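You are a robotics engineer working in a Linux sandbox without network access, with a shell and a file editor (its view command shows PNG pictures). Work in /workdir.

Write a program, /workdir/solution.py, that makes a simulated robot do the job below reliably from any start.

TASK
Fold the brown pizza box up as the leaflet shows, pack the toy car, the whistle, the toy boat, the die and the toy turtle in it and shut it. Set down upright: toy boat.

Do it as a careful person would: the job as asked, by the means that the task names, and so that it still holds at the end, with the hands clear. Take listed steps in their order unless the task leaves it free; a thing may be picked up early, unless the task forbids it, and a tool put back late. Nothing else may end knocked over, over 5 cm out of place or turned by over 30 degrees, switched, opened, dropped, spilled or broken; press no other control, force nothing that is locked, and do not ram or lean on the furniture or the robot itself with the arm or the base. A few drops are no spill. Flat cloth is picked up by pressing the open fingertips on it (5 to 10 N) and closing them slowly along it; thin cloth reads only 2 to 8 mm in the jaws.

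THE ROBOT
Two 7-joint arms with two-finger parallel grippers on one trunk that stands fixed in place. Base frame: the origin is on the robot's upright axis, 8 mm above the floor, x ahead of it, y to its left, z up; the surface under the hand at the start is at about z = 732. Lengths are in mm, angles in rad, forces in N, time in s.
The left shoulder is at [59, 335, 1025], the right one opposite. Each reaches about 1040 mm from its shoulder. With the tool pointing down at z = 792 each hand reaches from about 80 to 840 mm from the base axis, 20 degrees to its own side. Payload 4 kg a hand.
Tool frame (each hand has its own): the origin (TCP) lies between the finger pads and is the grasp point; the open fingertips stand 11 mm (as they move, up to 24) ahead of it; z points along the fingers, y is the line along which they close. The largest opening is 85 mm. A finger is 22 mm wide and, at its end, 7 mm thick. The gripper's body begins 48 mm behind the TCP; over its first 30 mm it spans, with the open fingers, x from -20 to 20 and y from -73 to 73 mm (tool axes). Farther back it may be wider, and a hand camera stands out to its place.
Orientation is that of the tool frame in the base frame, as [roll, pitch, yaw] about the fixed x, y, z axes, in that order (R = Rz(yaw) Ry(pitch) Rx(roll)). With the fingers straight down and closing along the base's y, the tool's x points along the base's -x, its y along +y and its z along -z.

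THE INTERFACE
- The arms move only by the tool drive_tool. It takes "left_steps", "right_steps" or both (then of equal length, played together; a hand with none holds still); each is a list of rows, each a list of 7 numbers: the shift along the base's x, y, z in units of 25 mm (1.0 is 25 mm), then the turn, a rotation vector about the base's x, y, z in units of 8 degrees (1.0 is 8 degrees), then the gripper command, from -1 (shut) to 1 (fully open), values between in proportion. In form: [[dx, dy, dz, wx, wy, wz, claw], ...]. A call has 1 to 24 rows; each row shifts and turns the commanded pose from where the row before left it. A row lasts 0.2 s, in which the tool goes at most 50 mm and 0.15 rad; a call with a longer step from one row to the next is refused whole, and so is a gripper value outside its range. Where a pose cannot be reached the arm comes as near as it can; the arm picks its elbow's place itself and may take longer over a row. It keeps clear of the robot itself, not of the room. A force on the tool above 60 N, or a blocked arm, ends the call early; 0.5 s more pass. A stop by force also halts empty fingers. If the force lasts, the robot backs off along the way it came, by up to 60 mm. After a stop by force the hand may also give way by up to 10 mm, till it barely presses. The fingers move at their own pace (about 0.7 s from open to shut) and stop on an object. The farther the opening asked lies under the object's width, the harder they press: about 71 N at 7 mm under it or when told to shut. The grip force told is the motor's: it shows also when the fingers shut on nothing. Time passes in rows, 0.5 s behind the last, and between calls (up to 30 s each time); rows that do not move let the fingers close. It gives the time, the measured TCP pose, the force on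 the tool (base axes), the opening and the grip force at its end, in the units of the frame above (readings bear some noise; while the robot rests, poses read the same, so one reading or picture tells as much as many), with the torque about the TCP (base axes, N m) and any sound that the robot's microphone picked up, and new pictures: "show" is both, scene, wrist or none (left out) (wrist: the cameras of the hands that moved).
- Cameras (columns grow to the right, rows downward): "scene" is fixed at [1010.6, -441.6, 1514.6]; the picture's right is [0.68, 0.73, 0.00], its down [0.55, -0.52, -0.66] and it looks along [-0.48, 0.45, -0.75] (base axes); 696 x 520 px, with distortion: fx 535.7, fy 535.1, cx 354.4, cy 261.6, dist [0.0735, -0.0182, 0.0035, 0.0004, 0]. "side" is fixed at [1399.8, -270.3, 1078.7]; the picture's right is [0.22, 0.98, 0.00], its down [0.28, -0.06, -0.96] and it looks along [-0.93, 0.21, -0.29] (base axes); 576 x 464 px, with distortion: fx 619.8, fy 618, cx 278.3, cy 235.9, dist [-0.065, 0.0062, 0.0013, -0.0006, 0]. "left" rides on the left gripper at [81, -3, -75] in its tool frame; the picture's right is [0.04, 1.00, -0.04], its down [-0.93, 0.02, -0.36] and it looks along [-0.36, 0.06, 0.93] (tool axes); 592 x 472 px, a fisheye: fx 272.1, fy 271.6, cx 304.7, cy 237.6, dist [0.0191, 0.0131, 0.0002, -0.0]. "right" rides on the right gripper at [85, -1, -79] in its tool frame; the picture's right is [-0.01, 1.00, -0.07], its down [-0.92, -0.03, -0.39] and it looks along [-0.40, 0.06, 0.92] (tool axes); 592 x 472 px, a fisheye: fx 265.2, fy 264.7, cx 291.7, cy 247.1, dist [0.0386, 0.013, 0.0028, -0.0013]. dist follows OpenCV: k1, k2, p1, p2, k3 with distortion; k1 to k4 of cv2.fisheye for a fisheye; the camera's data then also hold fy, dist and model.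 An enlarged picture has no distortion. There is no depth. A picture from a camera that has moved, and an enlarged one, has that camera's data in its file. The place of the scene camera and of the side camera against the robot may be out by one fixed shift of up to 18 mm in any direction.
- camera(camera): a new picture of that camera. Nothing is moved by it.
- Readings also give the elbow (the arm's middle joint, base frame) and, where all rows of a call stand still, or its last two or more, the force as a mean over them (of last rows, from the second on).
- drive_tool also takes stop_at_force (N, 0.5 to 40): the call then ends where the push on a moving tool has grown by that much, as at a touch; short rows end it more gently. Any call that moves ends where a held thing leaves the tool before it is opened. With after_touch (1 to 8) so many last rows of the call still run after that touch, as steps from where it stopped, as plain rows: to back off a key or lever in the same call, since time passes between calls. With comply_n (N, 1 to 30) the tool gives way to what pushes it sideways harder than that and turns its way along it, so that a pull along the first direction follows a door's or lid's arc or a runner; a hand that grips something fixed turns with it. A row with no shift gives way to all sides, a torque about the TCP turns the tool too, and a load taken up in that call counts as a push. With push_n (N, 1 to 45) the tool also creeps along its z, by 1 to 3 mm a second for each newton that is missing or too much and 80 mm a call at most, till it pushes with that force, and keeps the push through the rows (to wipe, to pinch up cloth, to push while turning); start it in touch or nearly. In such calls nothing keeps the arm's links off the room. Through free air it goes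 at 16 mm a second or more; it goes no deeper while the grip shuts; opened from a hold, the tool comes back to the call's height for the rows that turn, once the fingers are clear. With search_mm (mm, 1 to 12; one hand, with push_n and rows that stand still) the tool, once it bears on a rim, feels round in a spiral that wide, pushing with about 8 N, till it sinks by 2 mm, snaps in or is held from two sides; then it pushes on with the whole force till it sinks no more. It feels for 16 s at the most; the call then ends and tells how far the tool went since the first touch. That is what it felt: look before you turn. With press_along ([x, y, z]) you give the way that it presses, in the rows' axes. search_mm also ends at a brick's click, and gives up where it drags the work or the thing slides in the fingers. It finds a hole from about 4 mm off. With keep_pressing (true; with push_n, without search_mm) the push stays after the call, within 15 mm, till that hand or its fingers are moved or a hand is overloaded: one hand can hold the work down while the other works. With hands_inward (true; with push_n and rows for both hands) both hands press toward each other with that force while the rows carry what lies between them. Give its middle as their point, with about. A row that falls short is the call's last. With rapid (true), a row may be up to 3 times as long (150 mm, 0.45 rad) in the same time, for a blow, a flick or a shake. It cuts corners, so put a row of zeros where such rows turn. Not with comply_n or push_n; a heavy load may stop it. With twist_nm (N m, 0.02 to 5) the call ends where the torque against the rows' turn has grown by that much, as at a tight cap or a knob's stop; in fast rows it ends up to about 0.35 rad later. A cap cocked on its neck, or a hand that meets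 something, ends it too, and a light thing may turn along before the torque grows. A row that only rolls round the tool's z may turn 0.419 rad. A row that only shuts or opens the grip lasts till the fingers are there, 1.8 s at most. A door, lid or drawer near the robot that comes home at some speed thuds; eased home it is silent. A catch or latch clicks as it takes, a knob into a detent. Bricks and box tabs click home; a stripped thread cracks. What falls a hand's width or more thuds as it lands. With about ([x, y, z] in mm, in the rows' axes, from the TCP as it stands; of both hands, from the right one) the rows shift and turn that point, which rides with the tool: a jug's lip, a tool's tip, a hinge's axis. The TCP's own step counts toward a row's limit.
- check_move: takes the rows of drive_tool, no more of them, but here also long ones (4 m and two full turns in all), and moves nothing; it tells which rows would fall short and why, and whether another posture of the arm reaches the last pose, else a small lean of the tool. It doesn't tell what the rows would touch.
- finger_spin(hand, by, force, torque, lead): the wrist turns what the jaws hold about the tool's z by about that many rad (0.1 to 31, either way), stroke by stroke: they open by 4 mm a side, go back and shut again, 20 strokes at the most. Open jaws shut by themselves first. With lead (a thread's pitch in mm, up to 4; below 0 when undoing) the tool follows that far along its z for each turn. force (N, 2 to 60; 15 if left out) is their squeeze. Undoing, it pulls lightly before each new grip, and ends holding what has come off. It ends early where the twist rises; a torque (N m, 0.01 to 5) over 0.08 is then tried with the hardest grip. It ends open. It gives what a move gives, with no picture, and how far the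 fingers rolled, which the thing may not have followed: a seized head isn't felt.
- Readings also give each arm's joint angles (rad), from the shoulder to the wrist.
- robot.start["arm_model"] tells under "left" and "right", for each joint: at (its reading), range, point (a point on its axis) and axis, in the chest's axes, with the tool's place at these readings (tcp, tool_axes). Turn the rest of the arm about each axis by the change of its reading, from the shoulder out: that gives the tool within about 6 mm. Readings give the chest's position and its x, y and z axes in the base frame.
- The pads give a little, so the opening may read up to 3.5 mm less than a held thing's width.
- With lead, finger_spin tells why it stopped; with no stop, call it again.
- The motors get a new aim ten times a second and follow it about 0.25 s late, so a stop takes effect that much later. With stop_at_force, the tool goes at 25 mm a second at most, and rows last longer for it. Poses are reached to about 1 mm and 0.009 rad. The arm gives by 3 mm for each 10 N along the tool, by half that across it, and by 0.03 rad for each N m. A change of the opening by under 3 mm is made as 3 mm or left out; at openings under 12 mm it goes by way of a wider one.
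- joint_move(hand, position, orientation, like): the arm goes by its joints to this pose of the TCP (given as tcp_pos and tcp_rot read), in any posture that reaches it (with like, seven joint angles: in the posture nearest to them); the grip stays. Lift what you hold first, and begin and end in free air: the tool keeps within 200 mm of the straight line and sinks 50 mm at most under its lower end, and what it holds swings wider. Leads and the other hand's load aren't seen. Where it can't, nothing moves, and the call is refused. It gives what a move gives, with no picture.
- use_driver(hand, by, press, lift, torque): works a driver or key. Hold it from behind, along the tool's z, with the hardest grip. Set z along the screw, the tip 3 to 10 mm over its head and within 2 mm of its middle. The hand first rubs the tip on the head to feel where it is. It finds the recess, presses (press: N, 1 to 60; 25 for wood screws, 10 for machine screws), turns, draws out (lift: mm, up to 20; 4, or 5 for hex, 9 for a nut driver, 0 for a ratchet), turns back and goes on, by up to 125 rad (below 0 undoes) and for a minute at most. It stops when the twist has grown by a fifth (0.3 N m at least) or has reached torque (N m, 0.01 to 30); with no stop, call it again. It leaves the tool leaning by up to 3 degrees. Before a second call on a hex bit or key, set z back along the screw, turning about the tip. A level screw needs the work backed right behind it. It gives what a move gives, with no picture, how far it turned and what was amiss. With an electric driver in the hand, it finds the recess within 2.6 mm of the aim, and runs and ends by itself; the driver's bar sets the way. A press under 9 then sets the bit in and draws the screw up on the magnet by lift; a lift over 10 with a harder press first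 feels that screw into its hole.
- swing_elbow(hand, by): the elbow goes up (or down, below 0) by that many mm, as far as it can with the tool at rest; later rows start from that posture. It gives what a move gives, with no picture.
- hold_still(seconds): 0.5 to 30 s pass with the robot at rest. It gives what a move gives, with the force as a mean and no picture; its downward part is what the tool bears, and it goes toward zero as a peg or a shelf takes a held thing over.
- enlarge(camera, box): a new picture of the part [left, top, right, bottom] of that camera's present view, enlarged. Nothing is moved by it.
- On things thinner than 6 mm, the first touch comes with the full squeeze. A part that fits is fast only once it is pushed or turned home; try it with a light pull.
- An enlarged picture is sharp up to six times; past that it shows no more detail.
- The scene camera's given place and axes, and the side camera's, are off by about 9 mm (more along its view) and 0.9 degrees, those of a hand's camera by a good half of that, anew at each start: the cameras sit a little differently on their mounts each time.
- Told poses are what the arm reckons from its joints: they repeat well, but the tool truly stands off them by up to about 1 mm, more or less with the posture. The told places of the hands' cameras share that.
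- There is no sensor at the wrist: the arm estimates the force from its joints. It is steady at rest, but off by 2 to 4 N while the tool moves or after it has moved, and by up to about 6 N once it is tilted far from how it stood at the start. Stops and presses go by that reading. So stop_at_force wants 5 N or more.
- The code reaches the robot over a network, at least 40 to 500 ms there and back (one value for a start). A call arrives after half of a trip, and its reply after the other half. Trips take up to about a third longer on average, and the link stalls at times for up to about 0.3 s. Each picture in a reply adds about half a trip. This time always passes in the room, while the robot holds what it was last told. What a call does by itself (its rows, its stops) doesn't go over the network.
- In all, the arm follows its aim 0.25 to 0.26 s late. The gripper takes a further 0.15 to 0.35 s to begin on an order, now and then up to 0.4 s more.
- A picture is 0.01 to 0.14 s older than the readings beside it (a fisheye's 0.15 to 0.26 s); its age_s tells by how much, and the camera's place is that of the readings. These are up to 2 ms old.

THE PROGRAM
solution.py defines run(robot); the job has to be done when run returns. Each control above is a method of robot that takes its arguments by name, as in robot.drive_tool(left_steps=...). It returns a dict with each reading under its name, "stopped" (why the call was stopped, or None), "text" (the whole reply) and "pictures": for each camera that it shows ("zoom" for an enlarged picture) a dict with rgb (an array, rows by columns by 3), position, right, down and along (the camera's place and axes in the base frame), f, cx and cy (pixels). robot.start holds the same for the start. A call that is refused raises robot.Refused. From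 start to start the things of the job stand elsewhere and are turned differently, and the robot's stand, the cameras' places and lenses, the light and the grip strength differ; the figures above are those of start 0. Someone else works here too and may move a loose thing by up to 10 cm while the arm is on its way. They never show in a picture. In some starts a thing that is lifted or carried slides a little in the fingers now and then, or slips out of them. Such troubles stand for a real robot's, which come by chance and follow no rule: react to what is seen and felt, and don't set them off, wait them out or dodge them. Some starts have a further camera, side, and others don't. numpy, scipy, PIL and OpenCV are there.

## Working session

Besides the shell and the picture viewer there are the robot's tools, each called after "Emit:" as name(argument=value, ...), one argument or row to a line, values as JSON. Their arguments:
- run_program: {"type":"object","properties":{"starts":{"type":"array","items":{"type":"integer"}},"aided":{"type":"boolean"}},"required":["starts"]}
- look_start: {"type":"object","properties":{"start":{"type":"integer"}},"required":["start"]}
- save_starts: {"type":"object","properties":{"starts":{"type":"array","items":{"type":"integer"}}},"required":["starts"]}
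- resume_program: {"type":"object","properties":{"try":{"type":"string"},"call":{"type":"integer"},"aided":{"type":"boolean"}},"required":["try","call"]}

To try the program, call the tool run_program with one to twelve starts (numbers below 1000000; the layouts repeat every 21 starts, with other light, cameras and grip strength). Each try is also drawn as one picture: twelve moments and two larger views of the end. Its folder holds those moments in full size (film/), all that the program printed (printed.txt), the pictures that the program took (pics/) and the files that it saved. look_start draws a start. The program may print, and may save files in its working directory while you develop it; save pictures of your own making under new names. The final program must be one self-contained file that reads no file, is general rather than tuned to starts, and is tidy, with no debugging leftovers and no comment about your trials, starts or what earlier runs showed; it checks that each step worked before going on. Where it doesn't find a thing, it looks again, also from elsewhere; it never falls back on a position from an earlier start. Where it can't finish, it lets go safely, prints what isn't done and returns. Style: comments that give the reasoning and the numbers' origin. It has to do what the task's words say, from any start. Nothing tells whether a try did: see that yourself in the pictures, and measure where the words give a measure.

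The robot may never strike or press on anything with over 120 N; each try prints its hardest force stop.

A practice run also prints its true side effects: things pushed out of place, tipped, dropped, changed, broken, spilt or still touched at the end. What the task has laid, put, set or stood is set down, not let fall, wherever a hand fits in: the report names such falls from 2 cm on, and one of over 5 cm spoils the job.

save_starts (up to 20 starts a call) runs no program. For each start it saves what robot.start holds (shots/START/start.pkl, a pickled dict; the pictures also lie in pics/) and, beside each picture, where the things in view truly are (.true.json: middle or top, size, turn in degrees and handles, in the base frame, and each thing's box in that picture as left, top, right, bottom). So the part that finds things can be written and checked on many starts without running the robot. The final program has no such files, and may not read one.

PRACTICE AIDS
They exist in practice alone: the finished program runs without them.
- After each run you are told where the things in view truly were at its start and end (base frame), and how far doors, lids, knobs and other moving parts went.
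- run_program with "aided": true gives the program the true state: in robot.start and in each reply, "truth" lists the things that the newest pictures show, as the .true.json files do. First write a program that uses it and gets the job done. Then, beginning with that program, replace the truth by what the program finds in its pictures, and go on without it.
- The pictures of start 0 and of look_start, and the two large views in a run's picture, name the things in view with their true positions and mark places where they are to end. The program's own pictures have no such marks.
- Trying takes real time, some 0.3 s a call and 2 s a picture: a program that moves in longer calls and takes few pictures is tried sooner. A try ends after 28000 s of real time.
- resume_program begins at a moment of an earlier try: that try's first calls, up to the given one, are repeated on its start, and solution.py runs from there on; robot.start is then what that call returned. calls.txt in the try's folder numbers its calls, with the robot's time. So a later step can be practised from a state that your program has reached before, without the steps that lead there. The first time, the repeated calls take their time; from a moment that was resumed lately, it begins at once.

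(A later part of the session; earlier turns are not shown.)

```bash
cd /workdir && sed -n 1,480p dev/src/e_job.py
```

```text
# ---------------------------------------------------------------------------------------
# The job. A step writes its route as a function of what is free to choose (mostly how the
# hand leans), and the arm model picks from the choices.

FINGER = 11   # half a finger's width: its narrow faces lie so far from the tool's axis

# The creases' angles once the front wall is locked.
LOCKED = {'front': 90, 'rim': 83, 'inner': 97} | dict.fromkeys(
    itertools.product(('side', 'front ear', 'back ear'), (1, -1)), 89.5)


class Job:
    def __init__(self, robot):
        self.arms = Arms(robot)
        self.eyes = Eyes(robot, self.arms)
        self.holds = {}   # for a hand that holds something: how, and the pose in which it took hold
        self.place = None   # where the box stands for the work on its lid
        self.troubles, self.again = (Failed, robot.Refused), False

    @property
    def box(self):
        return self.eyes.box

    def own_side(self, hand):
        """The sign of the box's x on this hand's side, and the way out there."""
        side = 1 if (self.box.x[1] > 0) == (hand == 'left') else -1
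        return side, side * self.box.x

    def near(self):
        """The way along the box that leads towards the robot."""
        return -self.box.y * np.sign(self.box.y[0])

    def things(self, but=None):
        """What a hand keeps clear of. The table counts as 6 mm lower and the box's base not at
        all, since the fingers have to come near them."""
        table = self.box(0, 0, -56), np.eye(3), vec(2000, 2000, 50)
        toys = [toy.block() for name, toy in self.eyes.toys.items() if name != but]
        return Blocks([table] + self.box.blocks()[1:] + toys)

    def start(self, hand, route, *choices, crowded=False):
        """Go to the start of the best route among all combinations of the choices. Crowded means
        that the left arm will come over the box's middle while this one stays."""
        routes = itertools.starmap(route, itertools.product(*choices))
        self.arms.left_needs = self.box.origin[1] - 180 if crowded else None
        return self.arms.prepare(hand, routes, self.things())

    def approach(self, go, *how, **more):
        """Go to a box that no hand holds, and go anew if it has been moved meanwhile."""
        for _ in range(4):
            was, legs = self.box, go(*how, **more)
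            self.eyes.look()
            if was.shift_to(self.box) < 5:
                return legs
        raise Failed('the box does not stay where it is')

    def hover(self, hand, tip, cameras):
        """Wait at a place with the fingers shut and down, or leaned as far as the reach wants."""
        home = unit((self.arms.chains[hand].shoulder - tip) * (1, 1, 0))
        self.start(hand, lambda lean, camera: [[(tip, leaned(upright(camera), home, lean), 0)]],
                   (0, 12, 24, 36, 48), cameras)

    def stand_aside(self, hand):
        side, out = self.own_side(hand)
        self.hover(hand, self.box(side * 165, 0, 130) + 40 * self.near(), [out])

    def park(self, hand):
        """Leave the table to the other hand. The left one waits above the leaflet's top."""
        if hand == 'left':
            self.hover(hand, vec(400, self.box.origin[1] + 360, self.box.origin[2] + 320), [Y, X])
        else:
            self.hover(hand, vec(450, self.box.origin[1] - 330, self.box.origin[2] + 250), [-Y, X])

    def draw_back(self, hand, opening=None):
        """Open the fingers if asked, then draw them straight back."""
        if opening:
            self.arms.grip(hand, opening)
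        self.arms.shift(hand, -70 * self.arms.pose(hand)[1][:, 2], step=20)

    def let_go(self, hand):
        """End a hold. A press is undone the way it was made, or the pads drag the box along. What
        has been lifted is first set down, as level and as low as it was taken."""
        if hand not in self.holds:
            return
        (how, taken), (tip, axes, opening) = self.holds.pop(hand), self.arms.pose(hand)
        if 'press' in how:
            self.arms.follow(hand, [taken, shifted(taken, 5 * Z)], step=12)
            return self.draw_back(hand)
        if tip[2] > taken[0][2] + 3:
            level = turn(Z, tilt_and_yaw(axes)[1] - tilt_and_yaw(taken[1])[1]) @ taken[1]
            self.arms.follow(hand, [(vec(*tip[:2], taken[0][2]), level, opening)], 5, carrying=True, stop_at_force=12)
        self.draw_back(hand, self.arms.opening(hand) + 16)

    def pinch(self, hand, thinnest, thickest, what):
        """Shut the fingers and see that something of the right thickness is between them."""
        if not thinnest < self.arms.grip(hand, 0) < thickest:
            raise Failed(f'the {hand} hand did not get hold of {what}')

    def clear_hands(self):
        """Get both hands out of whatever they were at, the one that holds the box last."""
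        arms = self.arms
        if not arms.leaflet:
            return
        for hand in sorted(HANDS, key=lambda either: either in self.holds):
            if hand in self.holds:
                self.let_go(hand)
            elif self.things().distance(arms.tip(hand)[None])[0] < 45:
                pinching = arms.opening(hand) > arms.pose(hand)[2] + 1
                self.draw_back(hand, min(85, arms.opening(hand) + 16) if pinching else None)
        for hand in sorted(HANDS, key=lambda either: -arms.tip(either)[2]):
            self.park(hand)

    def repeat(self, done, step, *how):
        """Do a step till it is seen to be done. After a miss the hands get out of the way, which
        also gives a second look from elsewhere before the step is tried again."""
        for self.again in [False] + 4 * [True]:
            try:
                if self.again:
                    self.clear_hands()
                    if done():
                        return
                step(*how)
                if done():
                    return
                raise Failed('it did not come out right')
            except self.troubles as trouble:
                why = str(trouble)
                log('RETRY', step.__name__, how, why, trace(trouble))  #DEV
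        raise Failed(why)

    def fold(self, name, usual, least, step, *how):
        """Repeat a step till a crease, left alone, rests at the least angle or more. After two
        looks and a second go, the 5 degrees by which the measure may be off are let pass."""
        limits = itertools.chain([least, least], itertools.repeat(least - 5))

        def done():
            self.eyes.look({name: usual})
            return self.box.folds[name] >= next(limits)

        self.repeat(done, step, *how)

    # --- Finding the work ---------------------------------------------------------------

    def survey(self):
        """Find blank, leaflet and toys, and learn how the cameras sit on their mounts: a hand
        turned half round sees the blank off by as much the other way."""
        arms, eyes = self.arms, self.eyes
        if self.again and not arms.leaflet:
            arms.shift('right', vec(0, -60, 40))
        eyes.first_look()
        arms.leaflet = Blocks([eyes.leaflet])
        for hand in HANDS:
            arms.shift(hand, Z * max(0, self.box.origin[2] + 320 - arms.tip(hand)[2]))
        self.park('left')
        eyes.keep_view('scene')
        side, out = self.own_side('right')
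        for way in (-1, 1):
            self.hover('right', self.box(-way * side * 55, 20, 190) + way * 40 * self.near(), [way * out])
            eyes.keep_view('right')
        eyes.calibrate()
        self.hover('right', self.box(0, 0, 26), [out])
        if not arms.shift('right', -44 * Z, 4, stop_at_force=6):
            raise Failed('the table is not where the pictures show it')
        table = arms.tip('right')[2] - CARD
        self.draw_back('right')
        self.stand_aside('right')
        arms.leaflet = Blocks([eyes.leaflet])
        self.hover('left', self.box(-side * 50, 0, 190) + 50 * self.near(), [-out])
        eyes.keep_view('left')
        eyes.calibrate(table)
        arms.leaflet = Blocks([eyes.leaflet])

    def look_down(self, x=0):
        self.park('left')
        self.hover('right', self.box.origin + (x, 45, 230), [-Y, X])

    def find_toys(self, names):
        """Look for toys; for those that do not show, also from above the box and beyond its ends."""
        missing = self.eyes.find_toys(names)
        for x in (0, 150, -150) if missing else ():
            self.look_down(x)
            missing = self.eyes.find_toys(missing)
            if not missing:
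                break
        if missing:
            self.eyes.toys.pop(missing[0], None)
            raise Failed(f'the {missing[0]} is not to be seen')

    def find_work(self):
        self.repeat(lambda: self.eyes.calibrated, self.survey)
        if len(self.eyes.toys) < len(TOYS):
            self.find_toys([name for name in TOYS if name not in self.eyes.toys])

    # --- Sides and ears -----------------------------------------------------------------

    def press_base(self, hand, how):
        """Pin the base to the table with the shut fingers, leaning out of the other hand's way.

        The arm is a spring of about 1.7 N/mm, so the depth asked for sets the force: 28 N near
        the middle against the push on a side's edge, 16 N farther out for the ears. Pressed down,
        the arm also pushes away from the robot, by a quarter of that.
        """
        if self.holds.get(hand, [None])[0] == how:
            return
        for either in HANDS:
            self.let_go(either)
        self.stand_aside(OTHER[hand])
        x, depth = {'firm press': (15, 16), 'light press': (45, 8)}[how]

        def route(lean):
            box, (side, out) = self.box, self.own_side(hand)
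            axes = leaned(leaned(upright(out), out, 25), self.near(), lean)
            return [[(box(side * x, 0, z), axes, 0) for z in (70, 12)],
                    [(box(side * x, 0, 6 - depth) - X * depth / 4, axes, 0)]]

        down, press = self.approach(self.start, hand, route, (0, 10, 20))
        self.arms.follow(hand, down[1:])
        self.holds[hand] = how, shifted(down[1], -5 * Z)
        self.arms.follow(hand, [shifted(down[1], -5 * Z)] + press, step=6)
        if self.arms.force(hand)[2] < depth / 2:
            raise Failed(f'the {hand} hand does not bear on the base')
        was = self.box
        self.eyes.look()
        if was.shift_to(self.box) > 20:
            raise Failed('the box has moved')

    def hold_side(self, hand, y, then):
        """Take hold of a standing side, with the camera away from the front wall. The function
        then makes the box's further way from the pose of that hold; this way is returned."""
        for either in HANDS:
            self.let_go(either)
        self.stand_aside(OTHER[hand])

        def route(lean):
            box, (side, _) = self.box, self.own_side(hand)
            grip = box(side * HALF, y, 14), leaned(upright(box.y), box.y, lean), 36
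            return [[shifted(grip, 56 * Z + 2 * side * box.x)], [grip], then(grip)]

        leans = (10, 18, 0, -8) if self.box.y[0] < 0 else (0, -8, -16)
        _, down, way = self.approach(self.start, hand, route, leans)
        self.arms.follow(hand, down, step=15)
        self.pinch(hand, 1, 6, 'the side')
        self.holds[hand] = 'side', down[0]
        return way

    def carried(self, pose, origin, yaw, pitch=0, pivot=0):
        """The pose of a hand that holds the box, once it has taken the box to that place and
        raised the lid's end by the pitch, about the line y = pivot."""
        goal = Box(origin, yaw)
        tip, axes = goal(*self.box.local(pose[0])), goal.axes @ self.box.axes.T @ pose[1]
        tilt, middle = turn(goal.x, pitch), goal(0, pivot, 0)
        return middle + tilt @ (tip - middle), tilt @ axes, 0

    def places_beside(self, hand, box):
        """Where along a flat side the upright hand reaches, with no toy under its fingers."""
        side, _ = self.own_side(hand)
        toys = Blocks([self.eyes.leaflet] + [toy.block() for toy in self.eyes.toys.values()])
        places = []
        for y in (0, 20, -20, 40, -40):
            fingers = np.array([box(side * (SIDE_EDGE + x), y + along, 5)
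                                for x in (5, 16, 27, 34) for along in (-28, -14, 0, 14, 28)])
            wrist = box(side * (SIDE_EDGE + 5), y, 333)
            if toys.distance(fingers).min() > 5 and np.linalg.norm(
                    wrist - self.arms.chains[hand].shoulder) < 715:
                places.append(y)
        return places

    def make_room(self):
        """Slide the blank by its right side, if a toy lies too close to the left one or the far
        ears are a long reach. It goes no farther right than where that side lay, and so stays on
        the table."""
        box = self.box
        toys = np.array([toy.foot for toy in self.eyes.toys.values()])
        room = np.minimum(32, Blocks(box.blocks()).distance(toys) - 1)

        # Where the wrists will be for the ears and the front wall, and how far they reach with ease.
        wrists = [('left', 110, 110, 345, 760), ('left', 110, -110, 345, 760), ('right', 110, 110, 345, 700),
                  ('right', 110, -110, 345, 700), ('right', 335, -85, 250, 715)]

        def slid(move, part=1):
            return Box(box.origin + move * (part, part, 0), box.yaw + move[2] * part, box.folds)

        def cost(move):
            reaches = [np.linalg.norm(slid(move)(self.own_side(hand)[0] * x, y, z) - self.arms.chains[hand].shoulder)
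                       - easy for hand, x, y, z, easy in wrists]
            return 3 * np.maximum(0, reaches).sum() + np.linalg.norm(move * (1, 2, 2)) + 30 * move.any()

        moves = itertools.product(range(-100, 26, 25), (0, -12, -24, -36), range(-32, 33, 8))
        for move in sorted(map(np.array, moves), key=cost):
            way = [slid(move, part) for part in (0.2, 0.4, 0.6, 0.8, 1)]
            if all(self.places_beside('left', there) for there in way[-2:]) and all(
                    (Blocks(there.blocks()).distance(toys) > room).all() for there in way):
                break
        else:
            raise Failed('there is no room beside the left side')
        log('   plan room', move, 'score 20 cpu 0')  #DEV
        if move.any():
            slide = self.hold_side('right', 0, lambda grip: [self.carried(grip, at.origin, at.yaw) for at in way])
            self.arms.follow('right', slide, step=12, carrying=True)
            self.eyes.box = way[-1]
            self.let_go('right')

    def fold_side(self, hand, top):
        """Raise a flat side from the table and bend it over to the top angle.

        No finger fits under card that lies flat. So the narrow faces of both open fingers are
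        pressed on its cut edge, 13 mm deep (about 20 N), and one of them rises with the edge by
        friction. 7 mm up, the other one slips under it, and from there on nothing can slide off.
        """
        self.eyes.find_toys(TOYS)
        if hand == 'left':
            self.make_room()
        self.press_base(OTHER[hand], 'firm press')
        box, (side, out), gap = self.box, self.own_side(hand), 40
        top += 6 * (box.folds['side', side] > 60)   # it has sprung back too far once

        def route(y):
            def on_edge(x_first, z_first, x_second, z_second):
                apart = (x_first - x_second) * out + (z_first - z_second) * Z
                across = unit(apart + np.sqrt((gap + 4) ** 2 - apart @ apart) * upright(out)[:, 1])
                camera = unit(np.cross(Z, across))
                middle = box(side * (SIDE_EDGE + (x_first + x_second) / 2), y, (z_first + z_second) / 2)
                return middle + FINGER * camera, np.stack([camera, across, np.cross(camera, across)], 1), gap

            def on_face(fold, opening=gap):
                c, s = cos_sin(fold)
                axes = leaned(upright(out), out, np.clip((fold - 60) / 3, 0, 20))
                touch = box(side * (HALF + 28 * c + 1.5 * s), y, 1.5 + 28 * s - 1.5 * c)
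                return touch + FINGER * axes[:, 0], axes, opening

            back = [on_face(fold, gap + 6) for fold in (top, 120, 90)]
            return [[on_edge(7, 55, 11, 55), on_edge(7, 8, 11, 8)],
                    [on_edge(7, -2, 11, -2), on_edge(-13, -2, -7, -2)],
                    [on_edge(-13, 7, -7, 0), on_edge(-13, 7, -13, 0), on_edge(-7, 7, -13, 0)],
                    [on_edge(-9, 13, -15, 13), on_edge(-19, 18, -19, 18)],
                    [on_face(fold) for fold in np.linspace(75, top, 8)],
                    back + [shifted(back[-1], 25 * out + z * Z) for z in (12, 45)]]

        down, press, pry, under, over, away = self.start(hand, route, self.places_beside(hand, box))
        for way, step in ((down[1:], 40), (press, 4), (pry, 2), (under, 3), (over, 6)):
            self.arms.follow(hand, way, step)
        self.arms.wait(10)   # a crease that is held bent springs back some 12 degrees less
        self.arms.follow(hand, away, step=15)

    def fold_ear(self, hand, end, top):
        """Sweep an ear round its crease with the shut fingers, 36 mm out from it."""
        self.press_base(OTHER[hand], 'light press')
        box, (side, out) = self.box, self.own_side(hand)
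        name = ('back ear' if end > 0 else 'front ear'), side
        top += 6 * (box.folds[name] > 60)
        up, inward = towards(out, Z, 82), towards(Z, -out, 82)

        def route(camera, lean):
            axes = leaned(leaned(upright(towards(out, self.near(), camera)), out, 10), unit(self.near() + out), lean)

            def on_ear(fold):
                along, face = towards(end * box.y, inward, fold), towards(-inward, end * box.y, fold)
                finger = abs(face @ axes[:, :2]) @ (FINGER, 7.5) + max(0, 25 * face @ axes[:, 2])
                return box(side * HALF, end * EAR, 1.5) + 14 * up + 36 * along + (1.5 + finger) * face, axes, 0

            first = on_ear(min(-30, box.folds[name] - 14))
            return [[shifted(first, 55 * up)],
                    [first] + [on_ear(fold) for fold in np.linspace(0, top, 12)],
                    [on_ear(fold) for fold in (130, 105, 80, 55)] + [shifted(on_ear(55), 55 * up)]]

        _, sweep, away = self.start(hand, route, (0, -55), (0, 8, 16, 24))
        self.arms.follow(hand, sweep, step=20)
        self.arms.wait(3 if end > 0 else 1)
        self.arms.follow(hand, away, step=30)

    def square_side(self, hand):
        """Folding its ears pulls a side open by some degrees; a push to square takes that back."""
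        self.press_base(OTHER[hand], 'light press')
        box, (side, out) = self.box, self.own_side(hand)

        def route(lean):
            axes = leaned(upright(out), self.near(), lean)
            return [[(box(side * x, -50, z), axes, 0)
                     for x, z in ((115, 70), (115, 25), (92, 25), (115, 25), (115, 70))]]

        way, = self.start(hand, route, (0, 10, 20))
        self.arms.follow(hand, way[1:], step=20)

    def fold_sides(self):
        for hand, top in (('right', 161), ('left', 157)):
            self.fold(('side', self.own_side(hand)[0]), 85, 78, self.fold_side, hand, top)

    def fold_ears(self):
        """A back ear under some 80 degrees would prop the back wall open."""
        for hand in HANDS:
            side, _ = self.own_side(hand)
            self.box.folds['side', side] -= 5
            self.fold(('back ear', side), 89, 80, self.fold_ear, hand, 1, 160)
            self.fold(('front ear', side), 83, 72, self.fold_ear, hand, -1, 155)
        self.fold(('side', side), 86, 80, self.square_side, 'right')

    # --- The front wall -----------------------------------------------------------------

    def roll_front(self):
        """Raise the front wall, roll the inner wall over the ears and press its tabs home.

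        The left hand holds its side and tips the blank up on the lid's end, so that the right
        fingers, leaned to make a ramp, get under the front panel. They push it upright and its
        upper half over; then they open astride the wall and pinch the two layers together. The
        pinch is low, as the tabs jam on the base if the inner wall is pushed near its top.
        """
        arms, hand = self.arms, 'right'
        if self.again:
            self.square_side(hand)
        tipped = self.hold_side('left', 30, lambda grip: [
            self.carried(grip, self.box.origin, self.box.yaw, -pitch, 308) for pitch in np.arange(0, 8, 1.5)])
        self.eyes.look({('side', self.own_side('left')[0]): 90})
        box, (side, out) = self.box, self.own_side(hand)

        def on_inner(fold, reach=26):
            """y and z of a point on the inner wall's face. Three quarters of its fold are at
            the rim's first crease, till that is square."""
            (rim_c, rim_s), (c, s) = cos_sin(min(90, 0.75 * fold)), cos_sin(fold)
            return vec(-HALF + RIM * rim_s + reach * s - 1.5 * c, 1.5 + WALL + RIM * rim_c + reach * c + 1.5 * s)

        def finger_at(y, z, opening=0, lean=0):
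            """The pose with the inner finger's tip there."""
            c, s = cos_sin(lean)
            return (box(side * 44, y - c * opening / 2, z + s * opening / 2),
                    leaned(leaned(upright(out), out, 7), box.y, lean), opening)

        rolling = [on_inner(fold, np.interp(fold, (105, 150), (26, 31))) for fold in range(105, 151, 5)]
        together = ([finger_at(y, z, y + 83.5, -6 * (i < 2)) for i, (y, z) in enumerate(rolling)]
                    + [finger_at(opening - 83, 8, opening) for opening in (28, 24, 20, 16, 12)])

        def from_flat(skew):
            way = towards(out, self.near(), skew)
            lean = 6 * (skew > 20 and self.near() @ box.y > 0)

            def ramp(x, y, z):
                return box(side * x, y, z) - self.near() * 20 * cos_sin(skew)[1], leaned(upright(way), way, 45), 0

            lifting = [ramp(66, -HALF - 9 - 75 * c, max(12, 72 * s - 25.5))
                       for c, s in map(cos_sin, range(38, 87, 8))]
            return [[ramp(115, -155, 70), ramp(105, -155, 12)],
                    [ramp(66, -155, 12)],
                    lifting + [ramp(66, -98, 74), finger_at(*on_inner(0) - (11, 2), 0, lean)],
                    [finger_at(*on_inner(fold) - (7.5, 2), 0, lean) for fold in (20, 40, 60)]
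                    + [finger_at(*on_inner(80), 0, 6)]
                    + [finger_at(*on_inner(100), opening, 12) for opening in range(0, 45, 4)]
                    + [finger_at(*on_inner(100), 44, tilt) for tilt in (6, 0, -6)],
                    together]

        def from_half_rolled():
            """A wall that has sprung back is pushed upright by the outer finger."""
            return [[finger_at(-35, z, 85, -12) for z in (95, 42)],
                    [finger_at(opening - 84, 49, opening, -12) for opening in range(84, 35, -8)], together]

        if box.folds['inner']:
            down, over, _ = self.start(hand, from_half_rolled)
            arms.follow(hand, down[1:], step=15)
        else:
            down, under, up, over, _ = self.start(hand, from_flat, (0, 15, -15, 24, -25))
            arms.follow(hand, down[1:])
            arms.follow('left', tipped[1:], carrying=True)
            arms.follow(hand, under, step=10)
            arms.follow('left', tipped[-2::-1], carrying=True)
            arms.follow(hand, up, step=10)
            self.eyes.look({'front': 88})
            if self.box.folds['front'] < 60:
                raise Failed('the front wall has not come up')
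        arms.clicks = 0
        self.box.folds.update(rim=30, inner=72)
        arms.follow(hand, over, step=5)
        arms.follow(hand, together, step=4)
        arms.follow(hand, [finger_at(FRONT, 8)])
        self.pinch(hand, 7, 12, 'both layers of the front wall')
        self.draw_back(hand, 30)
        arms.follow(hand, [finger_at(FRONT, 78), finger_at(FRONT, 52)])
        for depth in (10, 16, 22):   # 17 to 37 N on the wall's top
            if arms.clicks < 2:
                arms.follow(hand, [finger_at(FRONT, 45 - depth)], step=4)
        arms.follow(hand, [finger_at(FRONT, 95)], step=12)
        self.let_go('left')

    def front_stands(self):
```

```bash
cd /workdir && sed -n 481,940p dev/src/e_job.py
```

```text
        """Tabs that have not clicked home let the wall spring back to half its angles."""
        if self.arms.clicks < 2:
            self.eyes.look({'front': 50})
            if self.box.folds['front'] < 84 or not self.again:
                return False
        folds = self.box.folds
        self.box.folds = folds | LOCKED
        self.eyes.look({'front': 90})
        stands = self.box.folds['front'] > 75
        self.box.folds = folds | LOCKED if stands else folds
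        return stands

    def fold_front(self):
        self.repeat(self.front_stands, self.roll_front)

    # --- Back wall, flap and wings ------------------------------------------------------

    def along_lid(self, rise):
        return towards(self.box.y, Z, rise)

    def under_lid(self, hand, rise, lean, camera, reach=130, opening=85):
        """The pose that bears the straight lid, risen so far, on one finger under its wing's
        edge. The other finger is then in front of it, ready to pinch."""
        side, out = self.own_side(hand)
        (c, s), (lean_c, lean_s) = cos_sin(rise), cos_sin(lean)
        x = np.interp(lean, (25, 35), (106, 100))
        below = ((110 - x) * lean_c + FINGER) / lean_s
        return (self.box(side * x, HALF + reach * c + 1.5 * s - opening / 2, 1.5 + reach * s - below),
                leaned(upright(camera * out), out, lean), opening)

    def lifting_legs(self, hand, first, lean, camera):
        """Legs that come in beside the lid, go under it where it has risen to the first angle,
        and raise it upright. A low lid is taken farther out, to stay above the toys."""
        out = self.own_side(hand)[1]
        up = [self.under_lid(hand, rise, lean, camera, np.interp(rise, (30, 70), (160, 130)))
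              for rise in np.linspace(first, 92, 10)]
        return [[shifted(up[0], 28 * out + z * Z) for z in (60, 0)], up[:1], up[1:]]

    def hold_front(self, hand, x=50, leans=(25, 15, 35)):
        """Take over the hold on the front wall, leaning out of the other hand's way."""
        def route(lean, camera):
            box, (side, out) = self.box, self.own_side(hand)
            axes = leaned(upright(camera * out), out, lean)
            return [[(box(side * x, FRONT, z), axes, 36)] for z in (80, 10 + lean / 2)]

        if hand not in self.holds:
            _, down = self.approach(self.start, hand, route, leans, (1, -1), crowded=True)
            self.arms.follow(hand, down, step=20)
            self.pinch(hand, 7, 12, 'the front wall')
            self.holds[hand] = 'front', down[0]
        self.let_go(OTHER[hand])

    def settle(self, hand):
        """Work on the lid rolls the box by a few degrees in the hand that holds it. Loosened
        for a moment, that hand lets it lie flat again."""
        self.arms.grip(hand, 22)
        self.pinch(hand, 7, 12, 'the front wall')

    def work_place(self):
        """Where to stand the box for the rest: near where it is and clear of the toys, far enough
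        out for the arms to work on the lid, and near enough to reach the front wall."""
        box = self.box
        toys = np.reshape([toy.foot for toy in self.eyes.toys.values() if not box.over_base(toy.foot)], (-1, 3))
        best = 590 - abs(box.origin[1] + 80) / 5

        def cost(place):
            gaps = np.linalg.norm(np.maximum(0, abs(toys - place)[:, :2] - 83), axis=1)
            return (abs(place[0] - best) + abs(place[1] - box.origin[1] + 10) / 2
                    + 5 * np.maximum(0, 55 - gaps).sum())

        return min((vec(best + x, box.origin[1] + y, box.origin[2])
                    for x in range(-60, 11, 10) for y in (0, -10, -20, -30)), key=cost)

    def turn_round(self):
        """Lift the box by its front wall and turn its lid towards the robot: the arms do not
        reach over a lid that stands on the far side. It turns clockwise, away from the leaflet,
        with the lid tipped up to clear the toys. Returns the way that sets it down."""
        self.park('left')
        if self.place is None:
            self.eyes.find_toys(TOYS)
            self.place = Box(self.work_place(), 90)
        place = self.place.origin

        def route(first_pitch, swerve):
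            box = self.box
            spin = (90 - box.yaw + 270) % 360 - 270
            grip = box(-40, FRONT, 22), leaned(upright(-box.x), -box.x, 25), 36

            def at(part, lift):
                middle = box.origin + (place - box.origin) * part - swerve * np.sin(np.pi * part) * (X + Y / 2)
                return self.carried(grip, middle + 32 * lift * Z, box.yaw + spin * part,
                                    lift * (first_pitch + (8 - first_pitch) * part), -HALF)

            return [[shifted(grip, 60 * Z)], [grip],
                    [at(0, 0.3), at(0, 0.7)] + [at(part, 1) for part in np.linspace(0, 1, 3 + int(abs(spin) / 7))],
                    [at(1, lift) for lift in (0.7, 0.4, 0.2, 0.1, 0)]]

        _, down, around, set_down = self.approach(
            self.start, 'right', route, (8, 3), (0, 40, 80, 120, 160), crowded=True)
        self.arms.follow('right', down, step=20)
        self.pinch('right', 7, 12, 'the front wall')
        self.holds['right'] = 'front', down[0]
        self.arms.follow('right', around, step=20, carrying=True)
        self.eyes.move_box(self.box, Box(place, 90, self.box.folds))
        return set_down

    def bring_back(self):
        """Stand the box at the work place again, if it has been moved off it."""
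        if self.box.shift_to(self.place) > 35:
            self.clear_hands()
            self.arms.follow('right', self.turn_round(), carrying=True)
            self.let_go('right')

    def fold_flap(self, hand):
        """Raise the lid, which folds the back wall; then pinch the flap and twist it over. The
        lid is lowered meanwhile, so that the wrist need not turn so far. A lid that is still flat
        is laid on the finger, as the box is set down from its turn."""
        set_down = None
        if self.box.folds['back'] < 33:
            set_down = self.turn_round()
            self.box.folds['back'] = 25
        else:
            self.bring_back()
            self.hold_front(OTHER[hand], 40)
        arms, box, (side, out) = self.arms, self.box, self.own_side(hand)

        def route(lean, lowest, camera):
            def on_flap(rise, fold, opening=0):
                along = self.along_lid(rise + fold)
                return (box(side * 25, HALF, 1.5) + (WALL + LID) * self.along_lid(rise) + 15 * along,
                        coming_from(towards(along, out, 20), camera * out), opening)

            legs = self.lifting_legs(hand, 25 if set_down else 30, lean, camera)
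            axes = legs[1][0][1]
            onto = ([self.under_lid(hand, 90, lean, camera, opening=gap) for gap in (70, 55, 40, 30, 20)]
                    + [(box(side * x, HALF - 8.5, z), axes, 20) for x, z in ((90, 160), (62, 188), (48, 206))]
                    + [shifted(on_flap(90, 0, gap), -box.y * (gap - 3) / 2) for gap in (20, 12, 6)])
            free = on_flap(50, 70, 50)
            return legs + [onto, [on_flap(90, 0)],
                           [on_flap(90 + (lowest - 90) * part, 125 * part) for part in np.linspace(0.07, 1, 14)],
                           [on_flap(lowest + (50 - lowest) * part ** 2, 125 - 55 * part) for part in np.linspace(0.2, 1, 6)]
                           + [free, free, shifted(free, -50 * free[1][:, 2])]]

        beside, under, up, onto, grip, twist, away = self.start(hand, route, (38, 31, 25), (40, 30, 20), (-1, 1))
        arms.follow(hand, beside[1:])
        arms.follow(hand, under, step=10)
        if set_down:
            arms.follow(OTHER[hand], set_down, carrying=True)
        arms.follow(hand, up, step=15)
        arms.follow(hand, onto + grip, step=12)
        self.pinch(hand, 1, 6, 'the flap')
        arms.follow(hand, twist, step=15)
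        arms.wait(10)
        arms.follow(hand, away, step=20)
        box.folds['back'] = 38
        self.settle(OTHER[hand])

    def twist_wing(self, hand):
        """Raise the lid, pinch a wing and twist it in. The finger inside stops it near 120
        degrees, which leaves it about half folded."""
        self.bring_back()
        self.hold_front(OTHER[hand])
        arms, box, (side, out) = self.arms, self.box, self.own_side(hand)

        def route(lean, lowest, camera):
            def on_wing(rise, fold, opening=0):
                along = towards(out, self.along_lid(rise + 90), fold)
                return (box(side * WING, HALF, 1.5) + 122 * self.along_lid(rise) + 19 * along,
                        coming_from(towards(self.along_lid(rise), along, 45), camera * along), opening)

            free = on_wing(52, 58, 30)
            return self.lifting_legs(hand, min(32, box.folds['back'] - 8), lean, camera) + [
                [shifted(on_wing(90, 0, gap), -box.y * (gap - 3) / 2) for gap in (85, 70, 55, 40, 30, 20, 12, 6)],
                [on_wing(90, 0)],
                [on_wing(90 + (lowest - 90) * part, 118 * part) for part in np.linspace(0.07, 1, 14)],
                [on_wing(lowest + (52 - lowest) * part, 118 - 60 * part) for part in np.linspace(0.15, 1, 7)]
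                + [free, free, shifted(free, -55 * free[1][:, 2])]]

        beside, under, up, onto, grip, twist, away = self.start(hand, route, (35, 25), (60, 45), (-1, 1))
        for way, step in ((beside[1:], 40), (under, 10), (up, 15), (onto + grip, 12)):
            arms.follow(hand, way, step)
        self.pinch(hand, 1, 6, 'a wing')
        arms.follow(hand, twist, step=15)
        arms.follow(hand, away, step=20)
        self.settle(OTHER[hand])

    def pinch_wing(self, hand):
        """Raise the lid on one finger and squeeze the half folded wing nearly flat on it with the
        other. Only a wing that then rests square goes inside the side when the lid shuts."""
        self.bring_back()
        self.hold_front(OTHER[hand])
        box, (side, out) = self.box, self.own_side(hand)

        def route(last_lean, camera):
            def fork(rise, fold):
                (c, s), (rise_c, rise_s) = cos_sin(fold), cos_sin(rise)
                behind = box(side * (WING - 24), HALF + 2 + 190 * rise_c, (WALL + LID) * rise_s - 36)
                span = out * (24 + 25 * c + 1.5 * s) + box.y * (1.5 * c - 25 * s - 2)
                way = side * unit(np.cross(Z, span))
                axes = leaned(upright(camera * way), way, np.interp(fold, (50, 158), (rise / 6 - 3, last_lean)))
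                return behind + span / 2 + FINGER * camera * axes[:, 0], axes, np.linalg.norm(span)

            up = [fork(rise, 50) for rise in np.linspace(min(40, box.folds['back'] - 4), 90, 8)]
            up = [shifted(up[0], 50 * out + 40 * Z), shifted(up[0], 40 * out)] + up
            squeeze = [fork(90, fold) for fold in np.linspace(60, 158, 9)]
            return [up, squeeze, [opened(pose, pose[2] + 4) for pose in (up + squeeze)[::-1]]]

        up, squeeze, away = self.start(hand, route, (35, 25), (1, -1))
        self.arms.follow(hand, up[1:], step=15)
        self.arms.follow(hand, squeeze, step=5)
        self.arms.grip(hand, 8.3)   # the wing is then at 162 degrees, and comes to rest at 95
        self.arms.wait(5)
        self.arms.follow(hand, away, step=20)
        self.settle(OTHER[hand])

    def square_wing(self, hand):
        self.fold(('wing', self.own_side(hand)[0]), 94, 88, self.pinch_wing, hand)

    def fold_lid(self):
        self.fold('flap', 68, 54, self.fold_flap, 'left')
        for hand in HANDS:
            self.fold(('wing', self.own_side(hand)[0]), 58, 44, self.twist_wing, hand)
            self.square_wing(hand)
        self.let_go('left')

    # --- Packing ------------------------------------------------------------------------

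    def grasps(self, hand, toy):
        """Routes that take a toy, each with how awkward it is, the least first. The hand leans
        about the line it closes along, so the pads stay flat on the toy. Where that does not bring
        it within reach, the toy is taken askew, by its ends, or with a little lean to the side. A
        hold with which it cannot be set down in the box counts as 40 degrees more of lean."""
        home = unit((self.arms.chains[hand].shoulder - toy.foot) * (1, 1, 0))
        things = self.things(toy.name)
        choices = itertools.product((0, 10, -10, 20, -20, 28, -28, 36, -36, 44, -44), (0, 20, -20),
                                    (1, 0), (0, 7, 14), (0, 1), (1, -1))
        for cost, lean, skew, across, sideways, indirect, camera in sorted(
                (abs(c[0]) + abs(c[1]) + 2 * (toy.size[c[2]] - toy.size[1]) + 3 * c[3] + 40 * c[4], *c)
                for c in choices):
            closing = turn(Z, toy.yaw + skew)[:, across]
            closing = closing * np.sign(closing @ home)
            along = np.cross(Z, closing)
            axes = leaned(leaned(upright(camera * along), along, lean), closing, sideways)
            width = toy.size[across]
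            height = 3 + FINGER * abs(axes[2, 0]) + (width / 2 + 14) * abs(axes[2, 1])
            grip = toy.foot + height * Z + 9 * axes[:, 2] * (1, 1, 0), axes, width + 18 + abs(skew) / 3
            above = shifted(grip, 35 * Z - 35 * axes[:, 2])
            if self.arms.fits(hand, [above, grip], things) and (
                    indirect or any(self.settings(hand, toy.gripped(axes), opened(grip, width), self.places))):
                yield cost, [[above], [shifted(grip, -18 * axes[:, 2]), grip],
                             [opened(pose, width) for pose in (shifted(grip, 12 * Z), above)]]

    def places(self, toy):
        """Free places for a toy in the box, as (foot, turn from how it stands now). Long toys go
        in the corners and the die between them. The corners lie 12 mm inside the wings and the
        back wall, and 15 mm behind the flap, which is bent inwards as it goes in."""
        box = self.box
        others = [(box.local(other.foot)[:2], other.half_extent(box.yaw))
                  for other in self.eyes.toys.values() if other.name != toy.name]
        spins = [wrapped(box.yaw + quarter - toy.yaw) for quarter in (0, 90, 180, 270)]
        cells = ([(0, 0), (0, 1), (0, -1), (1, 0), (-1, 0), (0.5, 0), (-0.5, 0)] if toy.name == 'die'
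                 else list(itertools.product((1, -1), (1, -1))))
        for reach, spin in itertools.product(((64, 61), (54, 61), (64, 53), (44, 61)), sorted(spins, key=abs)):
            half = toy.half_extent(box.yaw - spin)
            for cell in cells:
                place = vec(0, 7) + cell * (reach - half)
                if all((abs(place - at) - half - extent).max() > 5 for at, extent in others):
                    yield box(*place, CARD), spin

    def stopovers(self, toy):
        """Free places near the box, where a toy can be taken more upright. The table surely
        reaches from the box to the toy and to the leaflet."""
        others = Blocks(self.box.blocks() + [other.block() for other in self.eyes.toys.values()])
        for end, part in itertools.product((toy.foot, self.eyes.leaflet_foot), np.arange(0.3, 0.9, 0.05)):
            foot = self.box.origin + part * (end - self.box.origin)
            if others.distance(foot + np.outer((10, 60, 110), Z)).min() > 55:
                yield from ((foot, spin) for spin in (0, 45, -45))

    def settings(self, hand, toy, grip, places):
        """Routes that set a held toy down at these places, as level as it stood on the table."""
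        things = self.things(toy.name)
        for foot, spin in places(toy):
            about = turn(Z, spin)
            there = foot + 0.5 * Z + about @ (grip[0] - toy.foot), about @ grip[1], grip[2]
            free = opened(there, grip[2] + 9)
            if self.arms.fits(hand, [shifted(free, 62 * Z), free], things):
                yield [[shifted(there, 62 * Z)], [shifted(there, 12 * Z)], [there], [free, shifted(free, 62 * Z)]]

    def take_toy(self, name):
        """Pick a toy up, with a last look from right above it. Gives the hand, and the toy as it stood."""
        arms = self.arms
        self.find_toys([name])
        for _ in range(3):
            toy = self.eyes.toys[name]
            hand = min(HANDS[::-1], key=lambda either: next(self.grasps(either, toy), [np.inf])[0])
            self.park(OTHER[hand])
            log('   plan grasp', name[-4:], hand, next(self.grasps(hand, toy), [np.inf])[0], 'score 20 cpu 0')  #DEV
            routes = (legs for _, legs in self.grasps(hand, toy))
            _, down, up = arms.prepare(hand, routes, self.things(name), touching=False)
            if self.eyes.find_toys([name]):
                raise Failed(f'the {name} is gone')
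            if toy.shift_to(self.eyes.toys[name]) < 5:
                break
        if arms.follow(hand, down, step=15, stop_at_force=12):
            raise Failed(f'a finger has met something beside the {name}')
        self.pinch(hand, 8, 58, 'the ' + name)
        del self.eyes.toys[name]
        self.holds[hand] = name, (arms.tip(hand), arms.pose(hand)[1], arms.opening(hand))
        arms.follow(hand, up, step=20, carrying=True)
        return hand, toy.gripped(arms.pose(hand)[1])

    def pack_toy(self, name):
        self.bring_back()
        arms, (hand, toy) = self.arms, self.take_toy(name)
        grip = self.holds[hand][1]

        def carry(places):
            return arms.prepare(hand, self.settings(hand, toy, grip, places), self.things(),
                                touching=False, carrying=True)

        try:
            _, low, there, away = self.approach(carry, self.places)
        except NoWay:
            _, low, there, away = carry(self.stopovers)
        if arms.opening(hand) < 4:
            raise Failed(f'the {name} has slipped out')
        arms.follow(hand, low, step=20, carrying=True)
        arms.follow(hand, there, step=4, carrying=True)
        del self.holds[hand]
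        arms.grip(hand, away[0][2])
        arms.follow(hand, away[1:], step=20)
        about = there[0][1] @ grip[1].T
        self.eyes.toys[name] = Toy(name, there[0][0] - about @ (grip[0] - toy.foot),
                                   toy.yaw + heading(about[:, 0]))

    def lies_right(self, toy):
        """Whether a toy is in the box, clear of where wings and flap go in, and the boat upright:
        its funnel is 24 mm up, and half that when it lies on its side."""
        reach = abs(self.box.local(toy.foot)[:2] - (0, 7)) + toy.half_extent(self.box.yaw)
        log('   packed', toy.name, reach)  #DEV
        return (reach < (74, 72)).all() and (toy.name != 'toy boat' or self.eyes.funnel()[2] > 18)

    def unpacked(self, names):
        self.eyes.look()
        self.find_toys(names)
        return [name for name in names if not self.lies_right(self.eyes.toys[name])]

    def pack(self, name):
        self.repeat(lambda: not self.unpacked([name]), self.pack_toy, name)

    def check_packing(self):
        """Setting one toy down may have nudged another."""
        self.look_down()
        for name in self.unpacked(TOYS):
            self.pack(name)

    # --- Shutting -----------------------------------------------------------------------

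    def back_up(self, hand):
        """Stand the open fingers behind the back wall: the push on the flap would slide the box."""
        box = self.box

        def route(lean, camera):
            axes = leaned(upright(camera * box.y), box.y, lean)
            down = (self.own_side(hand)[0] * 110, 170, 110), (0, 150, 70), (0, 112, 20)
            return [[(box(*tip), axes, 70) for tip in down], [(box(0, 93, 20), axes, 70)]]

        down, against = self.start(hand, route, (15, 22), (1, -1))
        self.arms.follow(hand, down[1:])
        self.arms.follow(hand, against, step=6)

    def tuck_lid(self):
        """Swing the lid over and tuck its flap in.

        The left hand holds the front wall by its end till the right one has the lid between a
        finger on its top and a finger on the flap: under one finger alone, the box shoots off.
        The flap rests some 20 degrees open and would land on the front wall, so that second
        finger bends it inwards while it goes in.
        """
        arms, hand, ajar = self.arms, 'right', self.box.folds['lid'] > 65
        if not ajar:
            for either in HANDS if self.again else ():
                self.square_wing(either)
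            self.let_go('left')
            self.bring_back()
            self.park(hand)
            self.hold_front('left', 52, (40, 34))
            self.eyes.look()
        box, (side, out) = self.box, self.own_side(hand)

        def on_lid(x, slope, reach, above=1.5):
            c, s = cos_sin(slope)
            return box(side * x, HALF - reach * c + above * s, 1.5 + WALL + reach * s + above * c)

        def route(lean, camera):
            def astride(slope, flap, opening=None):
                c, s = cos_sin(flap)
                top = on_lid(10, slope, 92)
                span = on_lid(10, slope, LID + 20 * c + 1.5 * s, 1.5 * c - 20 * s) - top
                opening = np.linalg.norm(span) if opening is None else opening
                axes = coming_from(towards(np.cross(unit(span), box.x), out, 20), camera * out)
                return top + unit(span) * opening / 2 - FINGER * camera * axes[:, 0], axes, opening

            pusher = leaned(upright(camera * out), out, lean)
            up = [(box(side * 70, HALF + 135 * c + 9, 1.5 + 135 * s - 20 * c), pusher, 0)
                  for c, s in map(cos_sin, np.linspace(28, 90, 7))]
            over = [(on_lid(70, slope, 92, 10), pusher, 0) for slope in np.linspace(80, 25, 7)]
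            swing = [[shifted(up[0], 50 * out + 40 * Z), shifted(up[0], 40 * out)] + up + over[:3],
                     over[3:] + [astride(30, 0, 0), astride(30, 0, 84), astride(30, 60, 84), astride(30, 74)]]
            return [*([[astride(30, 74)], []] if ajar else swing),
                    [astride(slope, 74) for slope in (24, 18)],
                    [astride(18, flap) for flap in (80, 90, 100, 112)] + [astride(slope, 112) for slope in (15, 12, 9)],
                    [astride(slope, flap, 82) for slope, flap in ((9, 50), (6, 20), (0, 0), (-1.5, -3))]]

        def catches(way, step):
            """A lid that goes freely takes under 6 N."""
            return arms.follow(hand, way, step, stop_at_force=15)

        up, over, lower, tuck, press = self.start(hand, route, (45, 35), (-1, 1), crowded=True)
        arms.follow(hand, up[1:], step=15)
        box.folds.update(back=90, lid=72)
        if not catches(over, 7):
            self.let_go('left')
            if not catches(lower, 6):
                self.back_up('left')
                catches(tuck + press, 3)
                arms.shift('left', 20 * box.y, step=10)
                arms.shift('left', 70 * Z + 30 * box.y)
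            self.park('left')
        arms.shift(hand, 60 * Z, step=20)
        self.park(hand)

    def is_shut(self):
        """A flap or wing that has missed its way lies on a wall, and so holds the lid up."""
        self.eyes.look({'lid': 92})
        return self.box.folds['back'] + self.box.folds['lid'] > 175

    def shut(self):
        self.repeat(self.is_shut, self.tuck_lid)


def run(robot):
    job = Job(robot)
    steps = [('finding the box and the toys', job.find_work),
             ('folding the sides up', job.fold_sides),
             ('folding the ears in', job.fold_ears),
             ('locking the front wall', job.fold_front),
             ('folding back wall, flap and wings', job.fold_lid),
             *((f'packing the {name}', job.pack, name) for name in TOYS),
             ('checking what is packed', job.check_packing),
             ('shutting the lid', job.shut)]
    for number, (_, step, *how) in enumerate(steps):
        if number < FIRST: continue  #DEV
        try:
            step(*how)
        except job.troubles as trouble:
            print(f'Stopped, as {trouble}. Not done:', '; '.join(what for what, *_ in steps[number:]))
            with contextlib.suppress(*job.troubles):
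                job.clear_hands()
            return
```

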